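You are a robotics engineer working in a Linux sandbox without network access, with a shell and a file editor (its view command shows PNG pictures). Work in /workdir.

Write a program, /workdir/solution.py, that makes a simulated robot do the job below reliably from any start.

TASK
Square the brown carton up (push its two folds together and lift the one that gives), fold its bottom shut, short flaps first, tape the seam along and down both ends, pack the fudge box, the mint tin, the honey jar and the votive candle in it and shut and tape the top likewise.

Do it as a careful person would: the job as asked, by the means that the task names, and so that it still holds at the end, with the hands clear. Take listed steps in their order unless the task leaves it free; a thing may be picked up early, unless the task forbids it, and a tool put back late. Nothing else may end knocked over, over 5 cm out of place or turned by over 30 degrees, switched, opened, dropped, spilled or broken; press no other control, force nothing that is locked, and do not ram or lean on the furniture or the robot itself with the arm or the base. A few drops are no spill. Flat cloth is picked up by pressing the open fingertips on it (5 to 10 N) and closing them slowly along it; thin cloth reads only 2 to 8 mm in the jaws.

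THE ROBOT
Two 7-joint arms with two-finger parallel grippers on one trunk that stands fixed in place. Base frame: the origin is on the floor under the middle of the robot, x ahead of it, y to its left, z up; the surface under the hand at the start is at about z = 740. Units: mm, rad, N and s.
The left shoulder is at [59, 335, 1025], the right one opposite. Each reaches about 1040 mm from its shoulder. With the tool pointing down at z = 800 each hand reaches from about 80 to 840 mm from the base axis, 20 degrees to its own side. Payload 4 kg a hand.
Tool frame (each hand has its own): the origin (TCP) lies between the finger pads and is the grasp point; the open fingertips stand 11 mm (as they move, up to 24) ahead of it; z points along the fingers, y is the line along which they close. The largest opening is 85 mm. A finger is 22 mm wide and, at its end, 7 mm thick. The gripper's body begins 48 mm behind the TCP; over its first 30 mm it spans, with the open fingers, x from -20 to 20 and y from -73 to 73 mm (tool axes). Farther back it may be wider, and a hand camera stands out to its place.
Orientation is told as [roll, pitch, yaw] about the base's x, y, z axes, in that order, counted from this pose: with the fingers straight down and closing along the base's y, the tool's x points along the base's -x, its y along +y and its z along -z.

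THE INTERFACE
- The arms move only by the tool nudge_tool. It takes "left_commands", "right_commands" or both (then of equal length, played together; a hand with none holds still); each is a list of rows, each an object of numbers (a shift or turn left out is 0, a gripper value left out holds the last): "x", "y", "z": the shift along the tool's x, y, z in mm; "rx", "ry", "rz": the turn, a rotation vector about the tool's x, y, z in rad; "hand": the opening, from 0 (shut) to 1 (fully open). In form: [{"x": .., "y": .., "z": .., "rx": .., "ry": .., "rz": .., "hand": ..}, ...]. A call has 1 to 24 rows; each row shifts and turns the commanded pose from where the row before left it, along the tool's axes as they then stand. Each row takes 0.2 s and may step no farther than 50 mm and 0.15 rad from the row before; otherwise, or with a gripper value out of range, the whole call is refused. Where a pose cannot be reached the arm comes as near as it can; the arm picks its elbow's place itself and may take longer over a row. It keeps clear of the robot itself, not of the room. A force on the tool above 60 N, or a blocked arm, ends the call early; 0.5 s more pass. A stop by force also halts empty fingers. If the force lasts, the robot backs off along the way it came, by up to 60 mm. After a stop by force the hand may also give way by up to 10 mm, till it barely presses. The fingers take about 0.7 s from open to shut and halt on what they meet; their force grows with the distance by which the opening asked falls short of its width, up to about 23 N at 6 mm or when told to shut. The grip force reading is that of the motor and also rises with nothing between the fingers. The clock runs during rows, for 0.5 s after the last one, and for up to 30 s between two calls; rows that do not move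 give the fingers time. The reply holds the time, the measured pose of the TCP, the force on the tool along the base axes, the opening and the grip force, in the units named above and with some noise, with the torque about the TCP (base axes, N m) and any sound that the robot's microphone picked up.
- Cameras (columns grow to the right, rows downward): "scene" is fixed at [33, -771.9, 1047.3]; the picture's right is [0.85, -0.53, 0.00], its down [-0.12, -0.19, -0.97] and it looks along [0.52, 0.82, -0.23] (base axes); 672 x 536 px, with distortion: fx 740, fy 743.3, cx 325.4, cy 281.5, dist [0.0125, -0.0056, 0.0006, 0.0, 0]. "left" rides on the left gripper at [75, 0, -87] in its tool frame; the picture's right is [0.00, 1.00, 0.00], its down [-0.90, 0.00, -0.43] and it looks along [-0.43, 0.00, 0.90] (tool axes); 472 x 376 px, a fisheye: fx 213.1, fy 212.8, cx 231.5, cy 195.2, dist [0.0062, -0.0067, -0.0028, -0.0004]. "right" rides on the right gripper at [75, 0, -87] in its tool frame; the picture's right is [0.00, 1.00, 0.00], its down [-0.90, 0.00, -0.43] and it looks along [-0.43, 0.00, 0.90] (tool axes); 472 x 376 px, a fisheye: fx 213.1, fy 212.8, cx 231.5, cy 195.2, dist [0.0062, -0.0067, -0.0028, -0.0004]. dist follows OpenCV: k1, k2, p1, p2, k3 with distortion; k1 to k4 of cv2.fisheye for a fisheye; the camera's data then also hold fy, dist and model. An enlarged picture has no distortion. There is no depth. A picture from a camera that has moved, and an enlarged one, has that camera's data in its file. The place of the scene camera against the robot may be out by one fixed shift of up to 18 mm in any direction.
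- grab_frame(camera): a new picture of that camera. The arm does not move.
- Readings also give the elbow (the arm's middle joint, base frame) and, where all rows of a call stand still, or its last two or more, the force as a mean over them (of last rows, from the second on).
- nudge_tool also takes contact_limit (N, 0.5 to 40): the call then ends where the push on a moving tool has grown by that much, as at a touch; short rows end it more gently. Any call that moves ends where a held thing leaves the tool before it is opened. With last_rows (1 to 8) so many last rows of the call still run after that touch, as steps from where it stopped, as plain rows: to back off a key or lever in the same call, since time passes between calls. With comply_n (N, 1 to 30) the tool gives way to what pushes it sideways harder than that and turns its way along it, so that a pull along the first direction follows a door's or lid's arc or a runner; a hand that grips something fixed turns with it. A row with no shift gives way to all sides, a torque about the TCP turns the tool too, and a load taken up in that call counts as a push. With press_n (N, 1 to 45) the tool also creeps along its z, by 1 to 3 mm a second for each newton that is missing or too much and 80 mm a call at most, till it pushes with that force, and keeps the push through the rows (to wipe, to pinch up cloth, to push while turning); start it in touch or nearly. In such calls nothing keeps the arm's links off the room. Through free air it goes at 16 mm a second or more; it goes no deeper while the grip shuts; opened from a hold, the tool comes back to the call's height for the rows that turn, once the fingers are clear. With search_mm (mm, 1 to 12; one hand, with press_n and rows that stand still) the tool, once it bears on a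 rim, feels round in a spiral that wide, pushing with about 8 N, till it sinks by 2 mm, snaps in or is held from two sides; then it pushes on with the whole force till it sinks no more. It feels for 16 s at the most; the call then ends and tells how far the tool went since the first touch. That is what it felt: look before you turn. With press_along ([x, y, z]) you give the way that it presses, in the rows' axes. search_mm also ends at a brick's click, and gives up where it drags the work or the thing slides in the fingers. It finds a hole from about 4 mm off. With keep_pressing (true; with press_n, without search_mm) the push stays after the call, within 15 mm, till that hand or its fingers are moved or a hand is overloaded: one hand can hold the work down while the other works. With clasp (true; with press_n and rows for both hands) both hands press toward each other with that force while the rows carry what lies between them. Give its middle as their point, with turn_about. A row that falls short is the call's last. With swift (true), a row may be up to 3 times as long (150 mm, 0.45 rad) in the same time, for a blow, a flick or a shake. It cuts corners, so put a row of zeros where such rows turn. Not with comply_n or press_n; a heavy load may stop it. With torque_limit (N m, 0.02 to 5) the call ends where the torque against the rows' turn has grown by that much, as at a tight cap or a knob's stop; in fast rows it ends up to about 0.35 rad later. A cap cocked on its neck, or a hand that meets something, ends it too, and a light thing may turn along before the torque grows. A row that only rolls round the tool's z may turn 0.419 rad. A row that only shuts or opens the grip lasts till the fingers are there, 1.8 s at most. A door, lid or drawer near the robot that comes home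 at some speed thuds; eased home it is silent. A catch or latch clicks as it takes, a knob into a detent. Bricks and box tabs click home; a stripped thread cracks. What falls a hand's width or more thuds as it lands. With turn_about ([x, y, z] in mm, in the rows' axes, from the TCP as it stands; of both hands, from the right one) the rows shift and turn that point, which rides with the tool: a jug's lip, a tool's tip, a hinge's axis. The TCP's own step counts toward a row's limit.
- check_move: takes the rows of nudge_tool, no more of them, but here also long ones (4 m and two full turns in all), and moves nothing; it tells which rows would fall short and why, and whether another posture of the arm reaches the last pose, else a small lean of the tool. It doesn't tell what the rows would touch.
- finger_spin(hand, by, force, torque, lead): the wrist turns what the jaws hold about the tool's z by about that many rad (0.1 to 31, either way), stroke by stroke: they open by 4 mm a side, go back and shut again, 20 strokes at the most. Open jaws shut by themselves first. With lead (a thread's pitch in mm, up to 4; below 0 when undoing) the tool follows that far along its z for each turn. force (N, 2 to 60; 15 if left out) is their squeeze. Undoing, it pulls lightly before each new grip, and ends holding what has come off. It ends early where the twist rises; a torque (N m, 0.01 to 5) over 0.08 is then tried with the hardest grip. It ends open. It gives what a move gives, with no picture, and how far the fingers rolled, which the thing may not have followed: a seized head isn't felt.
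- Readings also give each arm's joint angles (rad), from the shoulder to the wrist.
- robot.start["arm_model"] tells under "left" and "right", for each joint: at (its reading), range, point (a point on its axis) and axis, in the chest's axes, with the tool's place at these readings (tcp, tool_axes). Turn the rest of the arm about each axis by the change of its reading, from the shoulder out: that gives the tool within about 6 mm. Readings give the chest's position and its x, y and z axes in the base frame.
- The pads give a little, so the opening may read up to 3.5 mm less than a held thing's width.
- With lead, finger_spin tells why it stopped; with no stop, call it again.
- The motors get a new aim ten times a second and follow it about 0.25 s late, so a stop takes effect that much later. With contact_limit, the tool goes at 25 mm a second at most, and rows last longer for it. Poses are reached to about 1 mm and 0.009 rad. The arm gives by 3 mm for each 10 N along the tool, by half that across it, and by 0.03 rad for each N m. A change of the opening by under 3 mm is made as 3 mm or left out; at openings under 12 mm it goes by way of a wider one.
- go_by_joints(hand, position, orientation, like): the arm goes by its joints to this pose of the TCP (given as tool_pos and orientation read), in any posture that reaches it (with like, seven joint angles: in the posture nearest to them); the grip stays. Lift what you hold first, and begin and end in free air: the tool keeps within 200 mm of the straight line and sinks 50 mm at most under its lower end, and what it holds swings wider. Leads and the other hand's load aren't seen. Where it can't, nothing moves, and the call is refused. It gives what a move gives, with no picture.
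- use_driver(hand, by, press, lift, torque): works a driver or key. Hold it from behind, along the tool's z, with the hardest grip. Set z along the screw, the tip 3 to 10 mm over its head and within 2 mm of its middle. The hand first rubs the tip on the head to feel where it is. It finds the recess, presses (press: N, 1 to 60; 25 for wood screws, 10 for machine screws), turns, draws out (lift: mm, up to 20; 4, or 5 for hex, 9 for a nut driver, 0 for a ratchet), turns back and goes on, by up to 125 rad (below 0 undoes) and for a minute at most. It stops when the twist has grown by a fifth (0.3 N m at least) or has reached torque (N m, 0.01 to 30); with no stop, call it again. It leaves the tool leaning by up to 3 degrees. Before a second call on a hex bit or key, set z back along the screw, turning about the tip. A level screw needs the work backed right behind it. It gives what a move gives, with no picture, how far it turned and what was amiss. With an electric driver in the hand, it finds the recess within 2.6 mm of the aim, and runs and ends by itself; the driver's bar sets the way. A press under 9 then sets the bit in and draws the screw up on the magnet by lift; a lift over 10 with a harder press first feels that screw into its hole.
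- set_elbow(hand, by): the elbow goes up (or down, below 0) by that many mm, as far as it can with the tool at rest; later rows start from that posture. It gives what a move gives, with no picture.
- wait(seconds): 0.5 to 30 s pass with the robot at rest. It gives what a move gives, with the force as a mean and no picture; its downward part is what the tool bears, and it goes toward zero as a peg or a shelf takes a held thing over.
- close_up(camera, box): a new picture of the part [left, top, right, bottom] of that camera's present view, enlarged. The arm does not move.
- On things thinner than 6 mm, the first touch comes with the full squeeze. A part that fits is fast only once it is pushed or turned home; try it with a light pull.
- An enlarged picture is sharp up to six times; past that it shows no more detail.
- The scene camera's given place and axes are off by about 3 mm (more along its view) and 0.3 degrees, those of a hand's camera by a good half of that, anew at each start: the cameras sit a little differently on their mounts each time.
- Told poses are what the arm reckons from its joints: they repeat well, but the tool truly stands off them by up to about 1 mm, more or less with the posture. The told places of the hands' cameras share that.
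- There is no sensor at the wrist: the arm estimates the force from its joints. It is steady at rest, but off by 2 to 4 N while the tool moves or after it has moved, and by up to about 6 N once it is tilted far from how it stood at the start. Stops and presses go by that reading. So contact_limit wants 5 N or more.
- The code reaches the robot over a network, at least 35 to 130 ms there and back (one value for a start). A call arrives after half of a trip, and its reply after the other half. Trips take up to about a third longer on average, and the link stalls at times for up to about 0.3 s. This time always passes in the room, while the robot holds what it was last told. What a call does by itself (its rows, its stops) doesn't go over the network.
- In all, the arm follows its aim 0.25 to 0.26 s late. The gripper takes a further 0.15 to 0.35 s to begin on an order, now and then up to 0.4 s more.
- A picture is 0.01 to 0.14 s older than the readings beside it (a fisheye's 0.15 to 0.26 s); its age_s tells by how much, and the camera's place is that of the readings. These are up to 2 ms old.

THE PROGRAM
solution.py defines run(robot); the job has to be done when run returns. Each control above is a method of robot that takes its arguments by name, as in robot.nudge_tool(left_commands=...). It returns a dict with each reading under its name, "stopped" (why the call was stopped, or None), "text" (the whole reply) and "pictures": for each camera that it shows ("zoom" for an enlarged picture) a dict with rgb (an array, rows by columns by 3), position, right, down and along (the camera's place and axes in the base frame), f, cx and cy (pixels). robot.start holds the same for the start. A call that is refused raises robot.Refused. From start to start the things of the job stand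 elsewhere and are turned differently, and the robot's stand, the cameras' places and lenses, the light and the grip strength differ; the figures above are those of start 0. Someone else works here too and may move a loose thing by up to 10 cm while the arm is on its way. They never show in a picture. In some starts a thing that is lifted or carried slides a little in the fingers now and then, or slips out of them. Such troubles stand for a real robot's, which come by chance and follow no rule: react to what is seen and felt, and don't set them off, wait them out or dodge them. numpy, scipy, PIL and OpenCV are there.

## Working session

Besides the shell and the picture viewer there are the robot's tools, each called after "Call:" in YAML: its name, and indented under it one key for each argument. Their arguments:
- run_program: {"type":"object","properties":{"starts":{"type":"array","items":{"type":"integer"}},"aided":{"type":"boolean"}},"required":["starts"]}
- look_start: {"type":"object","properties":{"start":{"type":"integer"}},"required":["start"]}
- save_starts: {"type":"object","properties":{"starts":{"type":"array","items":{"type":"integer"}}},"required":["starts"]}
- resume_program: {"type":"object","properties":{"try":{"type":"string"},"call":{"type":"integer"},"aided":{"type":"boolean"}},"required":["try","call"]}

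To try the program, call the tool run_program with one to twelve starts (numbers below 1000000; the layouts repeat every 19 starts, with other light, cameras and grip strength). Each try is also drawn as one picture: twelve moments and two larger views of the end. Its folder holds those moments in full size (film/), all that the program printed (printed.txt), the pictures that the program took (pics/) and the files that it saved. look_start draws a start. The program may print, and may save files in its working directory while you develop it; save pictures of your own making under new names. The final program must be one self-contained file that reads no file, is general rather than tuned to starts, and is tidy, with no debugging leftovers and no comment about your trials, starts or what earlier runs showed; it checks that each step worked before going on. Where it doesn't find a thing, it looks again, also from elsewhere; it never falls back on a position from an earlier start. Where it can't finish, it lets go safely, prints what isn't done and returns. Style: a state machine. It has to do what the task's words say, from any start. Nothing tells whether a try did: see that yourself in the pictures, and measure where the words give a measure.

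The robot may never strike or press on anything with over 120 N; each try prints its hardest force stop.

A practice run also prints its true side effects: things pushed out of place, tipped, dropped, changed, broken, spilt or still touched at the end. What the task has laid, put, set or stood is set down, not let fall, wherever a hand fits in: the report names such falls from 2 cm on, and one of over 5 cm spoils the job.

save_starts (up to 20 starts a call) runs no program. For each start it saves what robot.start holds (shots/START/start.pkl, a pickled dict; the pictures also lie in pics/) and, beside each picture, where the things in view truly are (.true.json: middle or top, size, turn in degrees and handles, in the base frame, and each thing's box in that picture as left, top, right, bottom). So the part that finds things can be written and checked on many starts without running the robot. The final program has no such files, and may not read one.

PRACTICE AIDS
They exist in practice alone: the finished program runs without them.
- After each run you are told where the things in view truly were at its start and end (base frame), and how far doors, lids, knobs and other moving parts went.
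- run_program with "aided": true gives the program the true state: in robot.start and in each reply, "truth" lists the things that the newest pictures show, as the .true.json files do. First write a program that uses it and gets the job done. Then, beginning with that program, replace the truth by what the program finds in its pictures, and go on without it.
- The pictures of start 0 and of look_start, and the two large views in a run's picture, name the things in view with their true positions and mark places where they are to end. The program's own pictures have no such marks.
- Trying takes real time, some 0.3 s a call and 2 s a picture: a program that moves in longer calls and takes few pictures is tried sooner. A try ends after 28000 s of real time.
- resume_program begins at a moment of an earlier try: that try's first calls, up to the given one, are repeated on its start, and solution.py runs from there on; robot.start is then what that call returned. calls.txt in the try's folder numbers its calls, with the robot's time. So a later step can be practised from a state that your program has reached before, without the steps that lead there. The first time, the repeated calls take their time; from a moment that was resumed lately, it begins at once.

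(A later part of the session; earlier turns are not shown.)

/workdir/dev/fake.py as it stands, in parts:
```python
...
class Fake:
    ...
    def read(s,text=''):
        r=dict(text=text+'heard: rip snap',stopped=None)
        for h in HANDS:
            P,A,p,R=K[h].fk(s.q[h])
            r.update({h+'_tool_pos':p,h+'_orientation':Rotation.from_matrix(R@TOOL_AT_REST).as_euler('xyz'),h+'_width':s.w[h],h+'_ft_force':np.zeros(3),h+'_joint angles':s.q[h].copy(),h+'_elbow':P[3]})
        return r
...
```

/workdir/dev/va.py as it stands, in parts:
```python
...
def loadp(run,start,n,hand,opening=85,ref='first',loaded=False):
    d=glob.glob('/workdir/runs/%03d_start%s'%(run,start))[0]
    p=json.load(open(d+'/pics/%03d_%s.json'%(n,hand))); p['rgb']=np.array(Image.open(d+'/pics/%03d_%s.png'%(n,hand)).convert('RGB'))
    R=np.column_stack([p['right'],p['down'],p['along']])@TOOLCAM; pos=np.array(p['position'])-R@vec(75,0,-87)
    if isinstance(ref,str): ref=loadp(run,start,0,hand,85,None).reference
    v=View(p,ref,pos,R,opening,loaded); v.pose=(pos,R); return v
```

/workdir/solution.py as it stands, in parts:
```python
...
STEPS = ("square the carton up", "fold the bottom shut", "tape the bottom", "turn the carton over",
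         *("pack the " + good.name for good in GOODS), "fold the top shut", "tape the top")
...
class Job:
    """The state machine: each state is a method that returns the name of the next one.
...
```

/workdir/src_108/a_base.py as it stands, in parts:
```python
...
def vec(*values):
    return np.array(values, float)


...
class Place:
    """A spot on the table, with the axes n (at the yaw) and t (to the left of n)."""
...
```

Call:
run_program:
  starts: [251,262,263,264,265,266,267,268,269,270,271]
  aided: false

```text
start 251: the program ran to its end; ended at 767 s after 390 calls; force stops 0; side effects: none; picture: runs/108_start251/film.png
truly, at the start (base frame, mm): brown carton middle [374.0, -35.0, 742.0], turned -92.0 degrees; fudge box middle [603.0, 212.0, 755.0], turned 156.0 degrees; brown carton inside top [330.0, -33.0, 818.0], turned -92.0 degrees; mint tin middle [361.0, 170.0, 752.0], turned -12.0 degrees; honey jar middle [269.0, 194.0, 761.0], turned -107.0 degrees; votive candle middle [381.0, 281.0, 759.0], turned 18.0 degrees; leaflet middle [671.0, -88.0, 873.0], turned -92.0 degrees; brown carton back top flap middle [458.0, -188.0, 751.0], turned to 0.0 degrees (shut 90.0, open 0.0); brown carton front top flap middle [463.0, -38.0, 742.0], turned to 0.0 degrees (shut 90.0, open 0.0); brown carton back wall middle [369.0, -185.0, 751.0], turned to 178.0 degrees (shut 90.0, open 0.0); brown carton left top flap middle [460.0, -3.0, 748.0], turned to 0.0 degrees (shut 90.0, open 0.0); brown carton left wall middle [375.0, 0.0, 748.0], turned to 2.0 degrees (shut 90.0, open 0.0); green tape gun middle [415.0, -397.0, 769.0], turned -4.0 degrees; brown carton back bottom flap middle [281.0, -182.0, 751.0], turned to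 0.0 degrees (shut 90.0, open 0.0); brown carton front bottom flap middle [286.0, -32.0, 742.0], turned to 0.0 degrees (shut 90.0, open 0.0); brown carton left bottom flap middle [291.0, 3.0, 748.0], turned to 0.0 degrees (shut 90.0, open 0.0)
truly, at the end (base frame, mm): brown carton middle [474.0, -156.0, 792.0], turned -90.0 degrees; green tape gun middle [422.0, -396.0, 769.0], turned -5.0 degrees; brown carton right top flap middle [396.0, -233.0, 839.0], turned to 90.6 degrees (shut 90.0, open 0.0); brown carton right wall middle [398.0, -271.0, 792.0], turned to 87.5 degrees (shut 90.0, open 0.0); brown carton left top flap middle [399.0, -85.0, 838.0], turned to 91.5 degrees (shut 90.0, open 0.0); brown carton left wall middle [397.0, -47.0, 792.0], turned to 87.5 degrees (shut 90.0, open 0.0); brown carton back top flap middle [359.0, -163.0, 843.0], turned to 90.2 degrees (shut 90.0, open 0.0); brown carton front top flap middle [436.0, -156.0, 843.0], turned to 90.3 degrees (shut 90.0, open 0.0)
truly, parts that move: brown carton back top flap turns from 90 (shut) to 0 (open) degrees: 0 at the start, 0 to 90.4 on the way, 90.2 at the end; brown carton front top flap turns from 90 (shut) to 0 (open) degrees: 0 at the start, -0.1 to 90.4 on the way, 90.3 at the end; brown carton back wall turns from 90 (shut) to 0 (open) degrees: 178 at the start, 45 to 178 on the way, 92.5 at the end; brown carton left top flap turns from 90 (shut) to 0 (open) degrees: 0 at the start, 0 to 152.2 on the way, 91.5 at the end; brown carton left wall turns from 90 (shut) to 0 (open) degrees: 2 at the start, 2 to 135 on the way, 87.5 at the end; brown carton back bottom flap turns from 90 (shut) to 0 (open) degrees: 0 at the start, 0 to 90.4 on the way, 90 at the end; brown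 carton front bottom flap turns from 90 (shut) to 0 (open) degrees: 0 at the start, 0 to 90.4 on the way, 90 at the end; brown carton left bottom flap turns from 90 (shut) to 0 (open) degrees: 0 at the start, 0 to 152 on the way, 89.7 at the end
The carton is packed and taped.

start 262: the program ran to its end; ended at 668 s after 363 calls; force stops 0; side effects: none; picture: runs/108_start262/film.png
truly, at the start (base frame, mm): brown carton middle [485.0, -156.0, 742.0], turned -80.0 degrees; fudge box middle [581.0, 67.0, 755.0], turned 152.0 degrees; brown carton inside top [441.0, -164.0, 818.0], turned -80.0 degrees; mint tin middle [319.0, 51.0, 752.0], turned -99.0 degrees; honey jar middle [428.0, 45.0, 761.0], turned -162.0 degrees; votive candle middle [312.0, 131.0, 759.0], turned 59.0 degrees; brown carton right wall middle [518.0, -339.0, 744.0], turned to 2.0 degrees (shut 90.0, open 0.0); brown carton back wall middle [512.0, -304.0, 751.0], turned to 178.0 degrees (shut 90.0, open 0.0); brown carton right top flap middle [601.0, -323.0, 744.0], turned to -0.0 degrees (shut 90.0, open 0.0); brown carton back top flap middle [599.0, -288.0, 751.0], turned to 0.0 degrees (shut 90.0, open 0.0); brown carton right bottom flap middle [434.0, -354.0, 744.0], turned to -0.0 degrees (shut 90.0, open 0.0); brown carton back bottom flap middle [424.0, -320.0, 751.0], turned to 0.0 degrees (shut 90.0, open 0.0); green tape gun middle [425.0, -534.0, 769.0], turned 15.0 degrees; leaflet middle [798.0, -253.0, 873.0], turned -75.0 degrees; brown carton front top flap middle [572.0, -140.0, 742.0], turned to 0.0 degrees (shut 90.0, open 0.0); brown carton left wall middle [478.0, -122.0, 748.0], turned to 2.0 degrees (shut 90.0, open 0.0)
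truly, at the end (base frame, mm): brown carton middle [517.0, -194.0, 792.0], turned -89.0 degrees; green tape gun middle [428.0, -533.0, 769.0], turned 14.0 degrees; brown carton right top flap middle [440.0, -272.0, 839.0], turned to 90.6 degrees (shut 90.0, open 0.0); brown carton left top flap middle [441.0, -124.0, 838.0], turned to 91.6 degrees (shut 90.0, open 0.0); brown carton right wall middle [442.0, -310.0, 792.0], turned to 87.4 degrees (shut 90.0, open 0.0); brown carton left wall middle [439.0, -86.0, 792.0], turned to 87.4 degrees (shut 90.0, open 0.0); brown carton back top flap middle [402.0, -202.0, 843.0], turned to 90.2 degrees (shut 90.0, open 0.0); brown carton front top flap middle [479.0, -194.0, 843.0], turned to 90.3 degrees (shut 90.0, open 0.0)
truly, parts that move: brown carton right wall turns from 90 (shut) to 0 (open) degrees: 2 at the start, 2 to 135 on the way, 87.4 at the end; brown carton back wall turns from 90 (shut) to 0 (open) degrees: 178 at the start, 45 to 178 on the way, 92.6 at the end; brown carton right top flap turns from 90 (shut) to 0 (open) degrees: -0 at the start, -0 to 150.5 on the way, 90.6 at the end; brown carton back top flap turns from 90 (shut) to 0 (open) degrees: 0 at the start, 0 to 90.3 on the way, 90.2 at the end; brown carton right bottom flap turns from 90 (shut) to 0 (open) degrees: -0 at the start, -0 to 153.4 on the way, 89.7 at the end; brown carton back bottom flap turns from 90 (shut) to 0 (open) degrees: 0 at the start, 0 to 90.4 on the way, 90 at the end; brown carton front top flap turns from 90 (shut) to 0 (open) degrees: 0 at the start, 0 to 90.4 on the way, 90.3 at the end; brown carton left wall turns from 90 (shut) to 0 (open) degrees: 2 at the start, 2 to 135 on the way, 87.4 at the end
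The carton is packed and taped.

start 263: the program ran to its end; ended at 723 s after 371 calls; force stops 0; side effects: none; picture: runs/108_start263/film.png
truly, at the start (base frame, mm): brown carton middle [445.0, -203.0, 742.0], turned -88.0 degrees; fudge box middle [530.0, 53.0, 755.0], turned -156.0 degrees; brown carton inside top [401.0, -205.0, 818.0], turned -88.0 degrees; mint tin middle [419.0, 113.0, 752.0], turned 61.0 degrees; honey jar middle [504.0, 241.0, 761.0], turned -96.0 degrees; votive candle middle [416.0, -25.0, 759.0], turned 36.0 degrees; brown carton back wall middle [451.0, -353.0, 751.0], turned to 178.0 degrees (shut 90.0, open 0.0); brown carton left wall middle [444.0, -168.0, 748.0], turned to 2.0 degrees (shut 90.0, open 0.0); brown carton back top flap middle [540.0, -350.0, 751.0], turned to 0.0 degrees (shut 90.0, open 0.0); brown carton front top flap middle [534.0, -200.0, 742.0], turned to 0.0 degrees (shut 90.0, open 0.0); brown carton left top flap middle [529.0, -165.0, 748.0], turned to 0.0 degrees (shut 90.0, open 0.0); leaflet middle [706.0, -241.0, 873.0], turned -90.0 degrees; brown carton right wall middle [452.0, -388.0, 744.0], turned to 2.0 degrees (shut 90.0, open 0.0); brown carton back bottom flap middle [362.0, -356.0, 751.0], turned to 0.0 degrees (shut 90.0, open 0.0); brown carton right top flap middle [537.0, -385.0, 744.0], turned to -0.0 degrees (shut 90.0, open 0.0); brown carton front bottom flap middle [356.0, -207.0, 742.0], turned to 0.0 degrees (shut 90.0, open 0.0)
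truly, at the end (base frame, mm): brown carton middle [513.0, -223.0, 792.0], turned -89.0 degrees; green tape gun middle [468.0, -576.0, 769.0], turned -1.0 degrees; brown carton right top flap middle [437.0, -302.0, 839.0], turned to 90.7 degrees (shut 90.0, open 0.0); brown carton left top flap middle [436.0, -155.0, 839.0], turned to 90.9 degrees (shut 90.0, open 0.0); brown carton left wall middle [433.0, -117.0, 792.0], turned to 87.4 degrees (shut 90.0, open 0.0); brown carton right wall middle [439.0, -340.0, 792.0], turned to 87.4 degrees (shut 90.0, open 0.0); brown carton back top flap middle [398.0, -233.0, 843.0], turned to 90.2 degrees (shut 90.0, open 0.0); brown carton front top flap middle [475.0, -224.0, 843.0], turned to 90.3 degrees (shut 90.0, open 0.0); brown carton back wall middle [360.0, -233.0, 792.0], turned to 92.6 degrees (shut 90.0, open 0.0)
truly, parts that move: brown carton back wall turns from 90 (shut) to 0 (open) degrees: 178 at the start, 45 to 178 on the way, 92.6 at the end; brown carton left wall turns from 90 (shut) to 0 (open) degrees: 2 at the start, 2 to 135 on the way, 87.4 at the end; brown carton back top flap turns from 90 (shut) to 0 (open) degrees: 0 at the start, 0 to 90.3 on the way, 90.2 at the end; brown carton front top flap turns from 90 (shut) to 0 (open) degrees: 0 at the start, -0.8 to 90.3 on the way, 90.3 at the end; brown carton left top flap turns from 90 (shut) to 0 (open) degrees: 0 at the start, 0 to 151.1 on the way, 90.9 at the end; brown carton right wall turns from 90 (shut) to 0 (open) degrees: 2 at the start, 2 to 135 on the way, 87.4 at the end; brown carton back bottom flap turns from 90 (shut) to 0 (open) degrees: 0 at the start, 0 to 90.4 on the way, 90 at the end; brown carton right top flap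 turns from 90 (shut) to 0 (open) degrees: -0 at the start, -0 to 150.7 on the way, 90.7 at the end
The carton is packed and taped.

start 264: the program ran to its end; ended at 767 s after 421 calls; force stops 0; side effects: none; picture: runs/108_start264/film.png
truly, at the start (base frame, mm): brown carton middle [444.0, -214.0, 742.0], turned -93.0 degrees; fudge box middle [352.0, 119.0, 755.0], turned -146.0 degrees; brown carton inside top [400.0, -211.0, 818.0], turned -93.0 degrees; mint tin middle [416.0, -1.0, 752.0], turned -93.0 degrees; honey jar middle [381.0, 242.0, 761.0], turned 90.0 degrees; votive candle middle [523.0, 44.0, 759.0], turned 50.0 degrees; brown carton back wall middle [435.0, -364.0, 751.0], turned to 178.0 degrees (shut 90.0, open 0.0); brown carton back top flap middle [524.0, -369.0, 751.0], turned to 0.0 degrees (shut 90.0, open 0.0); brown carton left wall middle [446.0, -179.0, 748.0], turned to 2.0 degrees (shut 90.0, open 0.0); brown carton back bottom flap middle [347.0, -358.0, 751.0], turned to 0.0 degrees (shut 90.0, open 0.0); brown carton front top flap middle [533.0, -219.0, 742.0], turned to 0.0 degrees (shut 90.0, open 0.0); brown carton left top flap middle [531.0, -184.0, 748.0], turned to 0.0 degrees (shut 90.0, open 0.0); brown carton front bottom flap middle [356.0, -209.0, 742.0], turned to 0.0 degrees (shut 90.0, open 0.0); brown carton left bottom flap middle [362.0, -174.0, 748.0], turned to 0.0 degrees (shut 90.0, open 0.0); leaflet middle [766.0, -133.0, 873.0], turned -71.0 degrees; green tape gun middle [446.0, -563.0, 769.0], turned 19.0 degrees
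truly, at the end (base frame, mm): brown carton middle [520.0, -194.0, 792.0], turned -88.0 degrees; green tape gun middle [451.0, -560.0, 769.0], turned 18.0 degrees; brown carton left top flap middle [443.0, -126.0, 839.0], turned to 90.4 degrees (shut 90.0, open 0.0); brown carton right top flap middle [443.0, -273.0, 839.0], turned to 90.7 degrees (shut 90.0, open 0.0); brown carton left wall middle [440.0, -88.0, 792.0], turned to 87.5 degrees (shut 90.0, open 0.0); brown carton right wall middle [446.0, -311.0, 792.0], turned to 87.5 degrees (shut 90.0, open 0.0); brown carton back top flap middle [404.0, -204.0, 843.0], turned to 90.2 degrees (shut 90.0, open 0.0); brown carton front top flap middle [481.0, -195.0, 843.0], turned to 90.3 degrees (shut 90.0, open 0.0)
truly, parts that move: brown carton back wall turns from 90 (shut) to 0 (open) degrees: 178 at the start, 45 to 178 on the way, 92.5 at the end; brown carton back top flap turns from 90 (shut) to 0 (open) degrees: 0 at the start, 0 to 90.4 on the way, 90.2 at the end; brown carton left wall turns from 90 (shut) to 0 (open) degrees: 2 at the start, 2 to 135 on the way, 87.5 at the end; brown carton back bottom flap turns from 90 (shut) to 0 (open) degrees: 0 at the start, 0 to 90.4 on the way, 90 at the end; brown carton front top flap turns from 90 (shut) to 0 (open) degrees: 0 at the start, 0 to 90.3 on the way, 90.3 at the end; brown carton left top flap turns from 90 (shut) to 0 (open) degrees: 0 at the start, 0 to 150.3 on the way, 90.4 at the end; brown carton front bottom flap turns from 90 (shut) to 0 (open) degrees: 0 at the start, 0 to 90.4 on the way, 90 at the end; brown carton left bottom flap turns from 90 (shut) to 0 (open) degrees: 0 at the start, 0 to 150.4 on the way, 89.7 at the end
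pack (top): the mint tin slipped out of the left hand
The carton is packed and taped.

start 265: the program ran to its end; ended at 906 s after 486 calls; force stops 0; side effects: none; picture: runs/108_start265/film.png
truly, at the start (base frame, mm): brown carton middle [426.0, -175.0, 742.0], turned -100.0 degrees; fudge box middle [563.0, 183.0, 755.0], turned -95.0 degrees; brown carton inside top [382.0, -167.0, 818.0], turned -100.0 degrees; mint tin middle [288.0, 199.0, 752.0], turned -7.0 degrees; honey jar middle [516.0, 86.0, 761.0], turned 23.0 degrees; votive candle middle [509.0, -9.0, 759.0], turned 11.0 degrees; brown carton back top flap middle [488.0, -338.0, 751.0], turned to 0.0 degrees (shut 90.0, open 0.0); brown carton back wall middle [400.0, -323.0, 751.0], turned to 178.0 degrees (shut 90.0, open 0.0); brown carton front top flap middle [513.0, -190.0, 742.0], turned to 0.0 degrees (shut 90.0, open 0.0); brown carton left top flap middle [515.0, -155.0, 748.0], turned to 0.0 degrees (shut 90.0, open 0.0); brown carton left wall middle [432.0, -140.0, 748.0], turned to 2.0 degrees (shut 90.0, open 0.0); brown carton back bottom flap middle [313.0, -308.0, 751.0], turned to 0.0 degrees (shut 90.0, open 0.0); leaflet middle [729.0, -200.0, 873.0], turned -90.0 degrees; brown carton front bottom flap middle [338.0, -160.0, 742.0], turned to 0.0 degrees (shut 90.0, open 0.0); brown carton left bottom flap middle [348.0, -126.0, 748.0], turned to 0.0 degrees (shut 90.0, open 0.0); green tape gun middle [389.0, -541.0, 769.0], turned 10.0 degrees
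truly, at the end (base frame, mm): brown carton middle [516.0, -203.0, 792.0], turned -89.0 degrees; green tape gun middle [392.0, -538.0, 769.0], turned 9.0 degrees; brown carton left top flap middle [440.0, -134.0, 838.0], turned to 91.2 degrees (shut 90.0, open 0.0); brown carton right top flap middle [440.0, -282.0, 839.0], turned to 90.6 degrees (shut 90.0, open 0.0); brown carton left wall middle [437.0, -96.0, 792.0], turned to 87.4 degrees (shut 90.0, open 0.0); brown carton right wall middle [442.0, -320.0, 792.0], turned to 87.4 degrees (shut 90.0, open 0.0); brown carton back top flap middle [401.0, -212.0, 843.0], turned to 90.1 degrees (shut 90.0, open 0.0); brown carton front top flap middle [478.0, -204.0, 843.0], turned to 90.3 degrees (shut 90.0, open 0.0)
truly, parts that move: brown carton back top flap turns from 90 (shut) to 0 (open) degrees: 0 at the start, 0 to 90.3 on the way, 90.1 at the end; brown carton back wall turns from 90 (shut) to 0 (open) degrees: 178 at the start, 45 to 178 on the way, 92.6 at the end; brown carton front top flap turns from 90 (shut) to 0 (open) degrees: 0 at the start, -0.1 to 90.4 on the way, 90.3 at the end; brown carton left top flap turns from 90 (shut) to 0 (open) degrees: 0 at the start, 0 to 151.5 on the way, 91.2 at the end; brown carton left wall turns from 90 (shut) to 0 (open) degrees: 2 at the start, 2 to 135 on the way, 87.4 at the end; brown carton back bottom flap turns from 90 (shut) to 0 (open) degrees: 0 at the start, 0 to 90.4 on the way, 90 at the end; brown carton front bottom flap turns from 90 (shut) to 0 (open) degrees: 0 at the start, 0 to 90.3 on the way, 90 at the end; brown carton left bottom flap turns from 90 (shut) to 0 (open) degrees: 0 at the start, 0 to 150.5 on the way, 89.7 at the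 end
tape (bottom): the tape gun slipped out of the right hand
spot_gun (bottom): the tape gun does not lie where it did
flip_gun (bottom): the tape gun slipped out of the right hand
tape (bottom): the tape gun slipped out of the right hand
pack (top): the mint tin has been moved
The carton is packed and taped.

start 266: the program ran to its end; ended at 696 s after 364 calls; force stops 0; side effects: none; picture: runs/108_start266/film.png
truly, at the start (base frame, mm): brown carton middle [431.0, -118.0, 742.0], turned -86.0 degrees; fudge box middle [535.0, 70.0, 755.0], turned -25.0 degrees; brown carton inside top [386.0, -121.0, 818.0], turned -86.0 degrees; mint tin middle [408.0, 101.0, 752.0], turned 139.0 degrees; honey jar middle [459.0, 184.0, 761.0], turned -97.0 degrees; votive candle middle [539.0, 174.0, 759.0], turned -90.0 degrees; brown carton back top flap middle [530.0, -261.0, 751.0], turned to 0.0 degrees (shut 90.0, open 0.0); brown carton front top flap middle [519.0, -112.0, 742.0], turned to 0.0 degrees (shut 90.0, open 0.0); brown carton back wall middle [442.0, -268.0, 751.0], turned to 178.0 degrees (shut 90.0, open 0.0); brown carton left top flap middle [513.0, -77.0, 748.0], turned to 0.0 degrees (shut 90.0, open 0.0); brown carton left wall middle [428.0, -83.0, 748.0], turned to 2.0 degrees (shut 90.0, open 0.0); brown carton back bottom flap middle [353.0, -274.0, 751.0], turned to 0.0 degrees (shut 90.0, open 0.0); brown carton front bottom flap middle [342.0, -125.0, 742.0], turned to 0.0 degrees (shut 90.0, open 0.0); brown carton left bottom flap middle [343.0, -89.0, 748.0], turned to 0.0 degrees (shut 90.0, open 0.0); leaflet middle [821.0, -64.0, 873.0], turned -97.0 degrees; green tape gun middle [527.0, -513.0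, 769.0], turned 36.0 degrees
truly, at the end (base frame, mm): brown carton middle [518.0, -193.0, 792.0], turned -88.0 degrees; green tape gun middle [532.0, -510.0, 769.0], turned 36.0 degrees; brown carton right top flap middle [442.0, -272.0, 839.0], turned to 90.5 degrees (shut 90.0, open 0.0); brown carton left top flap middle [441.0, -124.0, 837.0], turned to 92.8 degrees (shut 90.0, open 0.0); brown carton right wall middle [444.0, -310.0, 792.0], turned to 87.5 degrees (shut 90.0, open 0.0); brown carton left wall middle [438.0, -86.0, 792.0], turned to 87.4 degrees (shut 90.0, open 0.0); brown carton back top flap middle [403.0, -202.0, 843.0], turned to 90.2 degrees (shut 90.0, open 0.0); brown carton front top flap middle [480.0, -194.0, 843.0], turned to 90.4 degrees (shut 90.0, open 0.0); brown carton back wall middle [364.0, -203.0, 792.0], turned to 92.5 degrees (shut 90.0, open 0.0)
truly, parts that move: brown carton back top flap turns from 90 (shut) to 0 (open) degrees: 0 at the start, 0 to 90.4 on the way, 90.2 at the end; brown carton front top flap turns from 90 (shut) to 0 (open) degrees: 0 at the start, 0 to 90.4 on the way, 90.4 at the end; brown carton back wall turns from 90 (shut) to 0 (open) degrees: 178 at the start, 45 to 178 on the way, 92.5 at the end; brown carton left top flap turns from 90 (shut) to 0 (open) degrees: 0 at the start, 0 to 154 on the way, 92.8 at the end; brown carton left wall turns from 90 (shut) to 0 (open) degrees: 2 at the start, 2 to 135 on the way, 87.4 at the end; brown carton back bottom flap turns from 90 (shut) to 0 (open) degrees: 0 at the start, 0 to 90.4 on the way, 90 at the end; brown carton front bottom flap turns from 90 (shut) to 0 (open) degrees: 0 at the start, 0 to 90.4 on the way, 90 at the end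; brown carton left bottom flap turns from 90 (shut) to 0 (open) degrees: 0 at the start, 0 to 152.9 on the way, 89.7 at the end
The carton is packed and taped.

start 267: the program ran to its end; ended at 893 s after 505 calls; force stops 0; side effects: none; picture: runs/108_start267/film.png
truly, at the start (base frame, mm): brown carton middle [387.0, -66.0, 742.0], turned -114.0 degrees; fudge box middle [497.0, 124.0, 755.0], turned 94.0 degrees; brown carton inside top [347.0, -48.0, 818.0], turned -114.0 degrees; mint tin middle [487.0, 236.0, 752.0], turned 107.0 degrees; honey jar middle [610.0, 76.0, 761.0], turned 104.0 degrees; votive candle middle [394.0, 161.0, 759.0], turned -100.0 degrees; brown carton back top flap middle [408.0, -239.0, 751.0], turned to 0.0 degrees (shut 90.0, open 0.0); brown carton back wall middle [326.0, -203.0, 751.0], turned to 178.0 degrees (shut 90.0, open 0.0); brown carton front top flap middle [469.0, -102.0, 742.0], turned to 0.0 degrees (shut 90.0, open 0.0); brown carton left top flap middle [479.0, -69.0, 748.0], turned to 0.0 degrees (shut 90.0, open 0.0); brown carton left wall middle [402.0, -34.0, 748.0], turned to 2.0 degrees (shut 90.0, open 0.0); brown carton back bottom flap middle [245.0, -167.0, 751.0], turned to 0.0 degrees (shut 90.0, open 0.0); brown carton front bottom flap middle [306.0, -30.0, 742.0], turned to 0.0 degrees (shut 90.0, open 0.0); brown carton left bottom flap middle [324.0, 0.0, 748.0], turned to 0.0 degrees (shut 90.0, open 0.0); brown carton right bottom flap middle [235.0, -201.0, 744.0], turned to -0.0 degrees (shut 90.0, open 0.0); leaflet middle [761.0, -134.0, 873.0], turned -90.0 degrees
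truly, at the end (base frame, mm): brown carton middle [519.0, -192.0, 792.0], turned -89.0 degrees; green tape gun middle [426.0, -521.0, 769.0], turned 9.0 degrees; brown carton right top flap middle [442.0, -270.0, 839.0], turned to 90.6 degrees (shut 90.0, open 0.0); brown carton right wall middle [444.0, -308.0, 792.0], turned to 87.4 degrees (shut 90.0, open 0.0); brown carton left top flap middle [443.0, -122.0, 838.0], turned to 91.6 degrees (shut 90.0, open 0.0); brown carton left wall middle [441.0, -84.0, 792.0], turned to 87.4 degrees (shut 90.0, open 0.0); brown carton back top flap middle [404.0, -200.0, 843.0], turned to 90.2 degrees (shut 90.0, open 0.0); brown carton front top flap middle [481.0, -192.0, 843.0], turned to 90.3 degrees (shut 90.0, open 0.0); brown carton back wall middle [366.0, -200.0, 792.0], turned to 92.6 degrees (shut 90.0, open 0.0)
truly, parts that move: brown carton back top flap turns from 90 (shut) to 0 (open) degrees: 0 at the start, 0 to 90.4 on the way, 90.2 at the end; brown carton back wall turns from 90 (shut) to 0 (open) degrees: 178 at the start, 45 to 178 on the way, 92.6 at the end; brown carton front top flap turns from 90 (shut) to 0 (open) degrees: 0 at the start, 0 to 90.4 on the way, 90.3 at the end; brown carton left top flap turns from 90 (shut) to 0 (open) degrees: 0 at the start, 0 to 152.3 on the way, 91.6 at the end; brown carton left wall turns from 90 (shut) to 0 (open) degrees: 2 at the start, 2 to 135 on the way, 87.4 at the end; brown carton back bottom flap turns from 90 (shut) to 0 (open) degrees: 0 at the start, 0 to 90.4 on the way, 90 at the end; brown carton front bottom flap turns from 90 (shut) to 0 (open) degrees: 0 at the start, 0 to 90.3 on the way, 90 at the end; brown carton left bottom flap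 turns from 90 (shut) to 0 (open) degrees: 0 at the start, 0 to 150.5 on the way, 89.7 at the end
pack (top): the fudge box cannot be grasped where it lies
pack (top): the mint tin slipped out of the left hand
pack (top): the mint tin is not where it was
pack (top): the mint tin is not where it was
pack (top): the mint tin cannot be grasped where it lies
The carton is packed and taped.

start 268: the program ran to its end; ended at 677 s after 366 calls; force stops 0; side effects: none; picture: runs/108_start268/film.png
truly, at the start (base frame, mm): brown carton middle [543.0, -250.0, 742.0], turned -78.0 degrees; fudge box middle [636.0, 8.0, 755.0], turned -19.0 degrees; brown carton inside top [499.0, -259.0, 818.0], turned -78.0 degrees; mint tin middle [429.0, 150.0, 752.0], turned -139.0 degrees; honey jar middle [517.0, -81.0, 761.0], turned -180.0 degrees; votive candle middle [418.0, -17.0, 759.0], turned 120.0 degrees; brown carton left bottom flap middle [453.0, -233.0, 748.0], turned to 0.0 degrees (shut 90.0, open 0.0); brown carton front bottom flap middle [456.0, -269.0, 742.0], turned to 0.0 degrees (shut 90.0, open 0.0); brown carton back bottom flap middle [487.0, -415.0, 751.0], turned to 0.0 degrees (shut 90.0, open 0.0); brown carton left wall middle [536.0, -216.0, 748.0], turned to 2.0 degrees (shut 90.0, open 0.0); brown carton back wall middle [574.0, -397.0, 751.0], turned to 178.0 degrees (shut 90.0, open 0.0); brown carton right bottom flap middle [498.0, -449.0, 744.0], turned to -0.0 degrees (shut 90.0, open 0.0); brown carton right wall middle [581.0, -431.0, 744.0], turned to 2.0 degrees (shut 90.0, open 0.0); brown carton left top flap middle [619.0, -198.0, 748.0], turned to 0.0 degrees (shut 90.0, open 0.0); brown carton front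 top flap middle [630.0, -232.0, 742.0], turned to 0.0 degrees (shut 90.0, open 0.0); brown carton back top flap middle [661.0, -378.0, 751.0], turned to 0.0 degrees (shut 90.0, open 0.0)
truly, at the end (base frame, mm): brown carton middle [514.0, -276.0, 792.0], turned -89.0 degrees; green tape gun middle [483.0, -654.0, 769.0], turned -3.0 degrees; brown carton right top flap middle [437.0, -354.0, 839.0], turned to 90.6 degrees (shut 90.0, open 0.0); brown carton right wall middle [439.0, -392.0, 792.0], turned to 87.4 degrees (shut 90.0, open 0.0); brown carton left top flap middle [438.0, -206.0, 838.0], turned to 91.2 degrees (shut 90.0, open 0.0); brown carton left wall middle [436.0, -168.0, 792.0], turned to 87.4 degrees (shut 90.0, open 0.0); brown carton back top flap middle [399.0, -284.0, 843.0], turned to 90.2 degrees (shut 90.0, open 0.0); brown carton front top flap middle [476.0, -276.0, 843.0], turned to 90.3 degrees (shut 90.0, open 0.0); brown carton back wall middle [361.0, -284.0, 792.0], turned to 92.6 degrees (shut 90.0, open 0.0)
truly, parts that move: brown carton left bottom flap turns from 90 (shut) to 0 (open) degrees: 0 at the start, 0 to 152.6 on the way, 89.7 at the end; brown carton front bottom flap turns from 90 (shut) to 0 (open) degrees: 0 at the start, 0 to 90.4 on the way, 90 at the end; brown carton back bottom flap turns from 90 (shut) to 0 (open) degrees: 0 at the start, 0 to 90.4 on the way, 90 at the end; brown carton left wall turns from 90 (shut) to 0 (open) degrees: 2 at the start, 2 to 135 on the way, 87.4 at the end; brown carton back wall turns from 90 (shut) to 0 (open) degrees: 178 at the start, 45 to 178 on the way, 92.6 at the end; brown carton right bottom flap turns from 90 (shut) to 0 (open) degrees: -0 at the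 start, -0 to 152.1 on the way, 89.7 at the end; brown carton right wall turns from 90 (shut) to 0 (open) degrees: 2 at the start, 2 to 135 on the way, 87.4 at the end; brown carton left top flap turns from 90 (shut) to 0 (open) degrees: 0 at the start, 0 to 151.7 on the way, 91.2 at the end
The carton is packed and taped.

start 269: the program ran to its end; ended at 692 s after 372 calls; force stops 0; side effects: none; picture: runs/108_start269/film.png
truly, at the start (base frame, mm): brown carton middle [392.0, -100.0, 742.0], turned -86.0 degrees; fudge box middle [490.0, 198.0, 755.0], turned 110.0 degrees; brown carton inside top [348.0, -103.0, 818.0], turned -86.0 degrees; mint tin middle [384.0, 156.0, 752.0], turned -149.0 degrees; honey jar middle [376.0, 245.0, 761.0], turned 41.0 degrees; votive candle middle [620.0, 64.0, 759.0], turned -145.0 degrees; brown carton back top flap middle [492.0, -242.0, 751.0], turned to 0.0 degrees (shut 90.0, open 0.0); brown carton back wall middle [403.0, -249.0, 751.0], turned to 178.0 degrees (shut 90.0, open 0.0); brown carton front top flap middle [481.0, -93.0, 742.0], turned to 0.0 degrees (shut 90.0, open 0.0); brown carton left top flap middle [474.0, -58.0, 748.0], turned to 0.0 degrees (shut 90.0, open 0.0); brown carton back bottom flap middle [315.0, -256.0, 751.0], turned to 0.0 degrees (shut 90.0, open 0.0); brown carton left wall middle [389.0, -64.0, 748.0], turned to 2.0 degrees (shut 90.0, open 0.0); leaflet middle [817.0, -114.0, 873.0], turned -91.0 degrees; green tape gun middle [556.0, -507.0, 769.0], turned 3.0 degrees; brown carton front bottom flap middle [303.0, -106.0, 742.0], turned to 0.0 degrees (shut 90.0, open 0.0); brown carton left bottom flap middle [305.0, -71.0, 748.0], turned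 to 0.0 degrees (shut 90.0, open 0.0)
truly, at the end (base frame, mm): brown carton middle [522.0, -191.0, 792.0], turned -88.0 degrees; green tape gun middle [557.0, -503.0, 769.0], turned 3.0 degrees; brown carton left top flap middle [444.0, -124.0, 839.0], turned to 90.8 degrees (shut 90.0, open 0.0); brown carton right top flap middle [447.0, -271.0, 839.0], turned to 90.6 degrees (shut 90.0, open 0.0); brown carton left wall middle [441.0, -86.0, 792.0], turned to 87.5 degrees (shut 90.0, open 0.0); brown carton right wall middle [450.0, -309.0, 792.0], turned to 87.5 degrees (shut 90.0, open 0.0); brown carton back top flap middle [407.0, -203.0, 843.0], turned to 90.2 degrees (shut 90.0, open 0.0); brown carton front top flap middle [484.0, -193.0, 843.0], turned to 90.3 degrees (shut 90.0, open 0.0)
truly, parts that move: brown carton back top flap turns from 90 (shut) to 0 (open) degrees: 0 at the start, 0 to 90.4 on the way, 90.2 at the end; brown carton back wall turns from 90 (shut) to 0 (open) degrees: 178 at the start, 45 to 178 on the way, 92.5 at the end; brown carton front top flap turns from 90 (shut) to 0 (open) degrees: 0 at the start, 0 to 90.3 on the way, 90.3 at the end; brown carton left top flap turns from 90 (shut) to 0 (open) degrees: 0 at the start, 0 to 151.1 on the way, 90.8 at the end; brown carton back bottom flap turns from 90 (shut) to 0 (open) degrees: 0 at the start, 0 to 90.4 on the way, 90 at the end; brown carton left wall turns from 90 (shut) to 0 (open) degrees: 2 at the start, 2 to 135 on the way, 87.5 at the end; brown carton front bottom flap turns from 90 (shut) to 0 (open) degrees: 0 at the start, 0 to 90.4 on the way, 90 at the end; brown carton left bottom flap turns from 90 (shut) to 0 (open) degrees: 0 at the start,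 0 to 151.5 on the way, 89.7 at the end
The carton is packed and taped.

start 270: the program ran to its end; ended at 791 s after 410 calls; force stops 0; side effects: none; picture: runs/108_start270/film.png
truly, at the start (base frame, mm): brown carton middle [374.0, -35.0, 742.0], turned -92.0 degrees; fudge box middle [603.0, 212.0, 755.0], turned 156.0 degrees; brown carton inside top [330.0, -33.0, 818.0], turned -92.0 degrees; mint tin middle [361.0, 170.0, 752.0], turned -12.0 degrees; honey jar middle [269.0, 194.0, 761.0], turned -107.0 degrees; votive candle middle [381.0, 281.0, 759.0], turned 18.0 degrees; brown carton back top flap middle [458.0, -188.0, 751.0], turned to 0.0 degrees (shut 90.0, open 0.0); brown carton back wall middle [369.0, -185.0, 751.0], turned to 178.0 degrees (shut 90.0, open 0.0); leaflet middle [671.0, -88.0, 873.0], turned -92.0 degrees; brown carton front top flap middle [463.0, -38.0, 742.0], turned to 0.0 degrees (shut 90.0, open 0.0); brown carton right top flap middle [453.0, -223.0, 744.0], turned to -0.0 degrees (shut 90.0, open 0.0); brown carton left top flap middle [460.0, -3.0, 748.0], turned to 0.0 degrees (shut 90.0, open 0.0); brown carton right wall middle [368.0, -220.0, 744.0], turned to 2.0 degrees (shut 90.0, open 0.0); brown carton left wall middle [375.0, 0.0, 748.0], turned to 2.0 degrees (shut 90.0, open 0.0); brown carton back bottom flap middle [281.0, -182.0, 751.0], turned to 0.0 degrees (shut 90.0, open 0.0); brown carton front bottom flap middle [286.0, -32.0, 742.0], turned to 0.0 degrees (shut 90.0, open 0.0)
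truly, at the end (base frame, mm): brown carton middle [462.0, -154.0, 792.0], turned -88.0 degrees; green tape gun middle [420.0, -399.0, 769.0], turned -5.0 degrees; brown carton right top flap middle [386.0, -233.0, 839.0], turned to 90.7 degrees (shut 90.0, open 0.0); brown carton left top flap middle [385.0, -85.0, 838.0], turned to 91.4 degrees (shut 90.0, open 0.0); brown carton right wall middle [388.0, -271.0, 792.0], turned to 87.4 degrees (shut 90.0, open 0.0); brown carton left wall middle [382.0, -47.0, 792.0], turned to 87.4 degrees (shut 90.0, open 0.0); brown carton back top flap middle [347.0, -163.0, 843.0], turned to 90.2 degrees (shut 90.0, open 0.0); brown carton front top flap middle [424.0, -155.0, 843.0], turned to 90.3 degrees (shut 90.0, open 0.0)
truly, parts that move: brown carton back top flap turns from 90 (shut) to 0 (open) degrees: 0 at the start, 0 to 90.4 on the way, 90.2 at the end; brown carton back wall turns from 90 (shut) to 0 (open) degrees: 178 at the start, 45 to 178 on the way, 92.6 at the end; brown carton front top flap turns from 90 (shut) to 0 (open) degrees: 0 at the start, 0 to 90.4 on the way, 90.3 at the end; brown carton right top flap turns from 90 (shut) to 0 (open) degrees: -0 at the start, -0 to 150.6 on the way, 90.7 at the end; brown carton left top flap turns from 90 (shut) to 0 (open) degrees: 0 at the start, 0 to 152 on the way, 91.4 at the end; brown carton right wall turns from 90 (shut) to 0 (open) degrees: 2 at the start, 2 to 135 on the way, 87.4 at the end; brown carton left wall turns from 90 (shut) to 0 (open) degrees: 2 at the start, 2 to 135 on the way, 87.4 at the end; brown carton back bottom flap turns from 90 (shut) to 0 (open) degrees: 0 at the start, 0 to 90.4 on the way, 90 at the end
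pack (top): the votive candle has been moved
The carton is packed and taped.

start 271: the program ran to its end; ended at 720 s after 381 calls; force stops 0; side effects: none; picture: runs/108_start271/film.png
truly, at the start (base frame, mm): brown carton middle [417.0, -267.0, 742.0], turned -86.0 degrees; fudge box middle [464.0, -42.0, 755.0], turned 66.0 degrees; brown carton inside top [372.0, -270.0, 818.0], turned -86.0 degrees; mint tin middle [452.0, 122.0, 752.0], turned -136.0 degrees; honey jar middle [294.0, -90.0, 761.0], turned 102.0 degrees; votive candle middle [295.0, 16.0, 759.0], turned 15.0 degrees; brown carton back wall middle [427.0, -417.0, 751.0], turned to 178.0 degrees (shut 90.0, open 0.0); brown carton back top flap middle [516.0, -411.0, 751.0], turned to 0.0 degrees (shut 90.0, open 0.0); brown carton left wall middle [414.0, -232.0, 748.0], turned to 2.0 degrees (shut 90.0, open 0.0); brown carton back bottom flap middle [339.0, -423.0, 751.0], turned to 0.0 degrees (shut 90.0, open 0.0); brown carton left bottom flap middle [329.0, -238.0, 748.0], turned to 0.0 degrees (shut 90.0, open 0.0); brown carton right bottom flap middle [345.0, -458.0, 744.0], turned to -0.0 degrees (shut 90.0, open 0.0); brown carton left top flap middle [499.0, -226.0, 748.0], turned to 0.0 degrees (shut 90.0, open 0.0); green tape gun middle [454.0, -636.0, 769.0], turned 5.0 degrees; brown carton front top flap middle [505.0, -261.0, 742.0], turned to 0.0 degrees (shut 90.0, open 0.0); brown carton front bottom flap middle [328.0, -273.0, 742.0], turned to 0.0 degrees (shut 90.0, open 0.0)
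truly, at the end (base frame, mm): brown carton middle [544.0, -244.0, 792.0], turned -90.0 degrees; green tape gun middle [457.0, -643.0, 769.0], turned 4.0 degrees; brown carton right top flap middle [465.0, -321.0, 839.0], turned to 90.2 degrees (shut 90.0, open 0.0); brown carton right wall middle [467.0, -359.0, 792.0], turned to 87.4 degrees (shut 90.0, open 0.0); brown carton left top flap middle [469.0, -173.0, 838.0], turned to 91.3 degrees (shut 90.0, open 0.0); brown carton left wall middle [468.0, -135.0, 792.0], turned to 87.4 degrees (shut 90.0, open 0.0); brown carton back top flap middle [429.0, -250.0, 843.0], turned to 90.2 degrees (shut 90.0, open 0.0); brown carton front top flap middle [506.0, -244.0, 843.0], turned to 90.3 degrees (shut 90.0, open 0.0)
truly, parts that move: brown carton back wall turns from 90 (shut) to 0 (open) degrees: 178 at the start, 45 to 178 on the way, 92.6 at the end; brown carton back top flap turns from 90 (shut) to 0 (open) degrees: 0 at the start, -0.1 to 90.3 on the way, 90.2 at the end; brown carton left wall turns from 90 (shut) to 0 (open) degrees: 2 at the start, 2 to 135 on the way, 87.4 at the end; brown carton back bottom flap turns from 90 (shut) to 0 (open) degrees: 0 at the start, 0 to 90.3 on the way, 90 at the end; brown carton left bottom flap turns from 90 (shut) to 0 (open) degrees: 0 at the start, 0 to 153.8 on the way, 89.7 at the end; brown carton right bottom flap turns from 90 (shut) to 0 (open) degrees: -0 at the start, -0 to 150.3 on the way, 89.7 at the end; brown carton left top flap turns from 90 (shut) to 0 (open) degrees: 0 at the start, 0 to 152 on the way, 91.3 at the end; brown carton front top flap turns from 90 (shut) to 0 (open) degrees: 0 at the start, -1.5 to 90.3 on the way, 90.3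 at the end
The carton is packed and taped.
```

```bash
cd /workdir/dev; python3 chk.py 108; ls -t *.py | head -12; grep -n "^def run" -A4 ../solution.py; grep -n "def view" -A7 ../src/c_motion.py; grep -n "^class Hands" -A18 ../src/c_motion.py; sed -n 128,149p ../runs/107_start251/calls.txt; for f in $(ls -t x*.py | head -1); do echo $f; cat $f; done
```

```text
final_108.py
t108.py
e108.py
final_107.py
e107.py
d240.py
final_106.py
x216.py
x235.py
e104.py
hang.py
final_102.py
2116:def run(robot):
2117-    Job(robot).run()
106:    def view(self, hand, picture):
107-        view = View(picture, self.table.get(hand), *self.pose(hand), self.opening(hand), bool(self.load[hand]))
108-        self.table[hand] = view.reference
109-        return view
110-
111-    def look(self, *hands):
112-        self.wait(0.5)
113-        return [self.view(hand, self.robot.grab_frame(camera=hand)["pictures"][hand]) for hand in hands]
62:class Hands:
63-    """Both arms, moved through waypoints in the base frame."""
64-
65-    def __init__(self, robot):
66-        self.robot, self.reading = robot, robot.start
67-        self.arms = {hand: Arm(robot.start, hand) for hand in HANDS}
68-        self.aim = {hand: self.pose(hand) for hand in HANDS}
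69-        self.zero = {hand: np.zeros(3) for hand in HANDS}
70-        self.load = dict.fromkeys(HANDS)
71-        self.table = {}
72-        self.sounds = []
73-
74-    def pose(self, hand):
75-        orientation = Rotation.from_euler("xyz", self.reading[hand + "_orientation"]).as_matrix()
76-        return np.array(self.reading[hand + "_tool_pos"], float), orientation @ TOOL_AT_REST
77-
78-    def opening(self, hand):
79-        return float(np.clip(self.reading[hand + "_width"], 0, FULL_OPENING))
80-
128 253.2 s set_elbow
129 255.6 s nudge_tool
130 257.8 s nudge_tool
131 259.1 s nudge_tool
132 261.8 s nudge_tool
133 263.0 s nudge_tool
134 266.5 s nudge_tool
135 267.5 s nudge_tool
136 270.2 s nudge_tool
137 274.3 s nudge_tool
138 275.4 s wait
139 276.4 s wait
140 277.8 s nudge_tool
141 278.8 s nudge_tool
142 279.7 s nudge_tool
143 284.4 s nudge_tool
144 286.9 s nudge_tool
145 289.0 s set_elbow
146 290.6 s set_elbow
147 297.7 s go_by_joints
148 300.2 s nudge_tool
149 301.2 s wait
x216.py

FF=[True]
_pack3=Job.pack
def _p3(self):
    if FF[0]:
        FF[0]=False; self.hands.table={h:vec(*v) for h,v in {'left': [-0.14331960678100586, 0.22254276275634766, 5.20941686630249], 'right': [-0.1510148048400879, 0.20030879974365234, 5.119481563568115]}.items()}; self.carton=Place(*(446.82363739291515, -199.58379263741634, -0.014344316523477119)); self.goods['mint tin']=Place(427,-16); self.lifted_from=None; self.goods.pop('fudge box'); self.tick('pack the fudge box')
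    return _pack3(self)
Job.pack=_p3
CALL=290
```

View /workdir/pics/m.png

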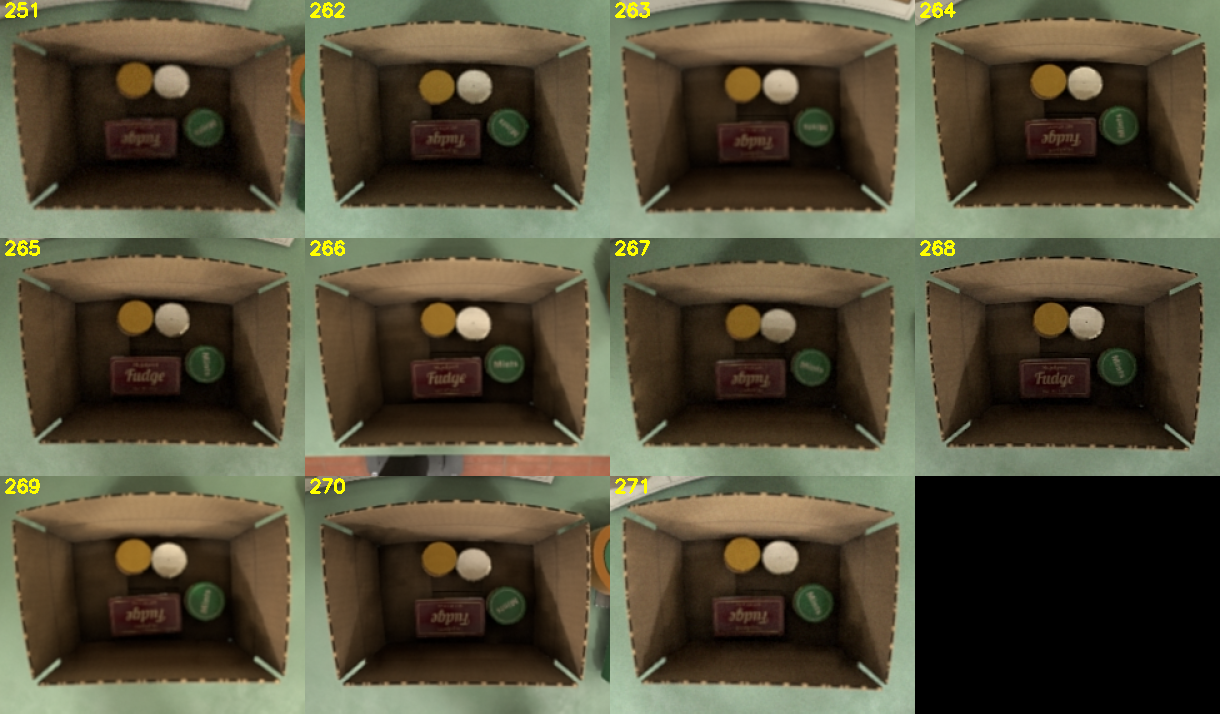

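View /workdir/pics/m2.png

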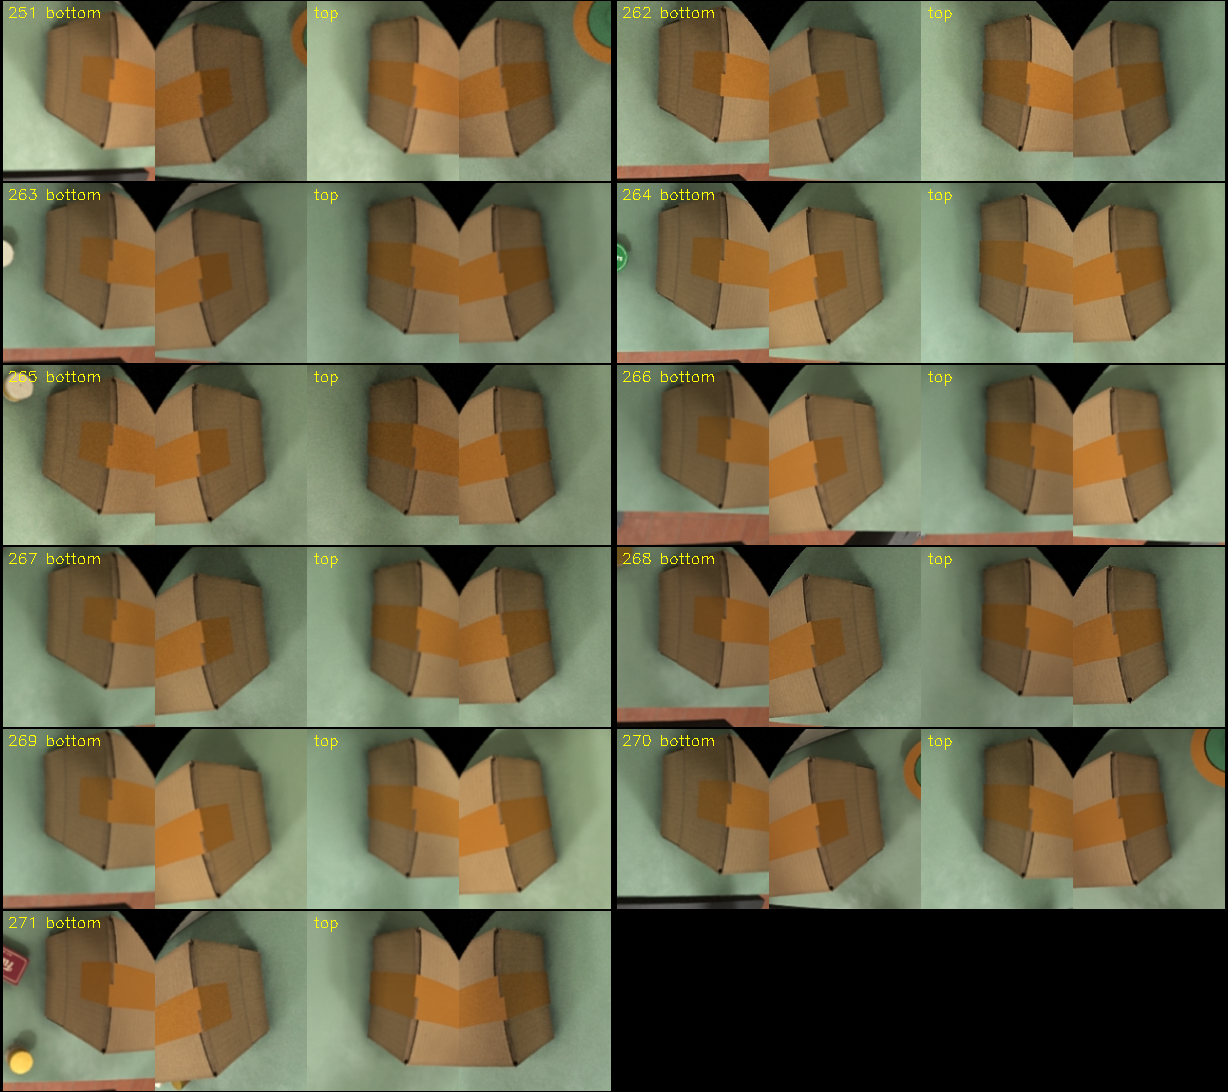

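```bash
cd /workdir/dev; python3 - <<'E'
exec(open('va.py').read())
import time,calendar
refs={h:[float(v) for v in loadp(107,251,0,h,85,None).reference] for h in ('left','right')}
cut=calendar.timegm(time.strptime(time.strftime('%Y-%m-%d',time.gmtime())+' 02:06','%Y-%m-%d %H:%M'))
s=open('final_108.py').read()
s+='''

def run(robot):
    import time
    job = Job(robot)
    job.hands.table = {h: vec(*v) for h, v in %r.items()}
    job.carton, job.station = Place(423, -178, 2), Place(400, -160)
    job.gun = job.gun_home = Place(415, -397, -4)
    job.leaflet = Place(671, -88, -2)
    job.goods = {"fudge box": Place(603, 212, -24), "mint tin": Place(361, 170), "honey jar": Place(269, 194), "votive candle": Place(381, 281)}
    job.taken = np.zeros((0, 3))
    job.done = list(STEPS[:3])
    job.survey = lambda: "spot_gun"
    def wrap_state(name):
        inner = getattr(job, name)
        def outer():
            if time.time() > %d:
                return None
            print("state", name, job.hands.reading["time_s"], np.round(job.station.values))
            return inner()
        setattr(job, name, outer)
    for name in ("spot_gun", "seek_gun", "flip_gun", "stand_back", "tape", "check_tape", "turn_over", "pack", "fold_short", "fold_long"):
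        wrap_state(name)
    job.run()
'''%(refs,cut)
open('../solution.py','w').write(s)
E
python3 -m py_compile ../solution.py; grep -n "def leaflet_shape" -A5 ../src/a_base.py
```

```text
336:def leaflet_shape(x, y, yaw):
337-    points = np.vstack([slab((0, 192), (-210, 210), (TABLE,)), slab((136,), (-210, 210), (TABLE + 266,))])
338-    return [(Place(x, y, yaw).world(points), "paper")]
339-
340-
341-def hand_balls(opening):
```

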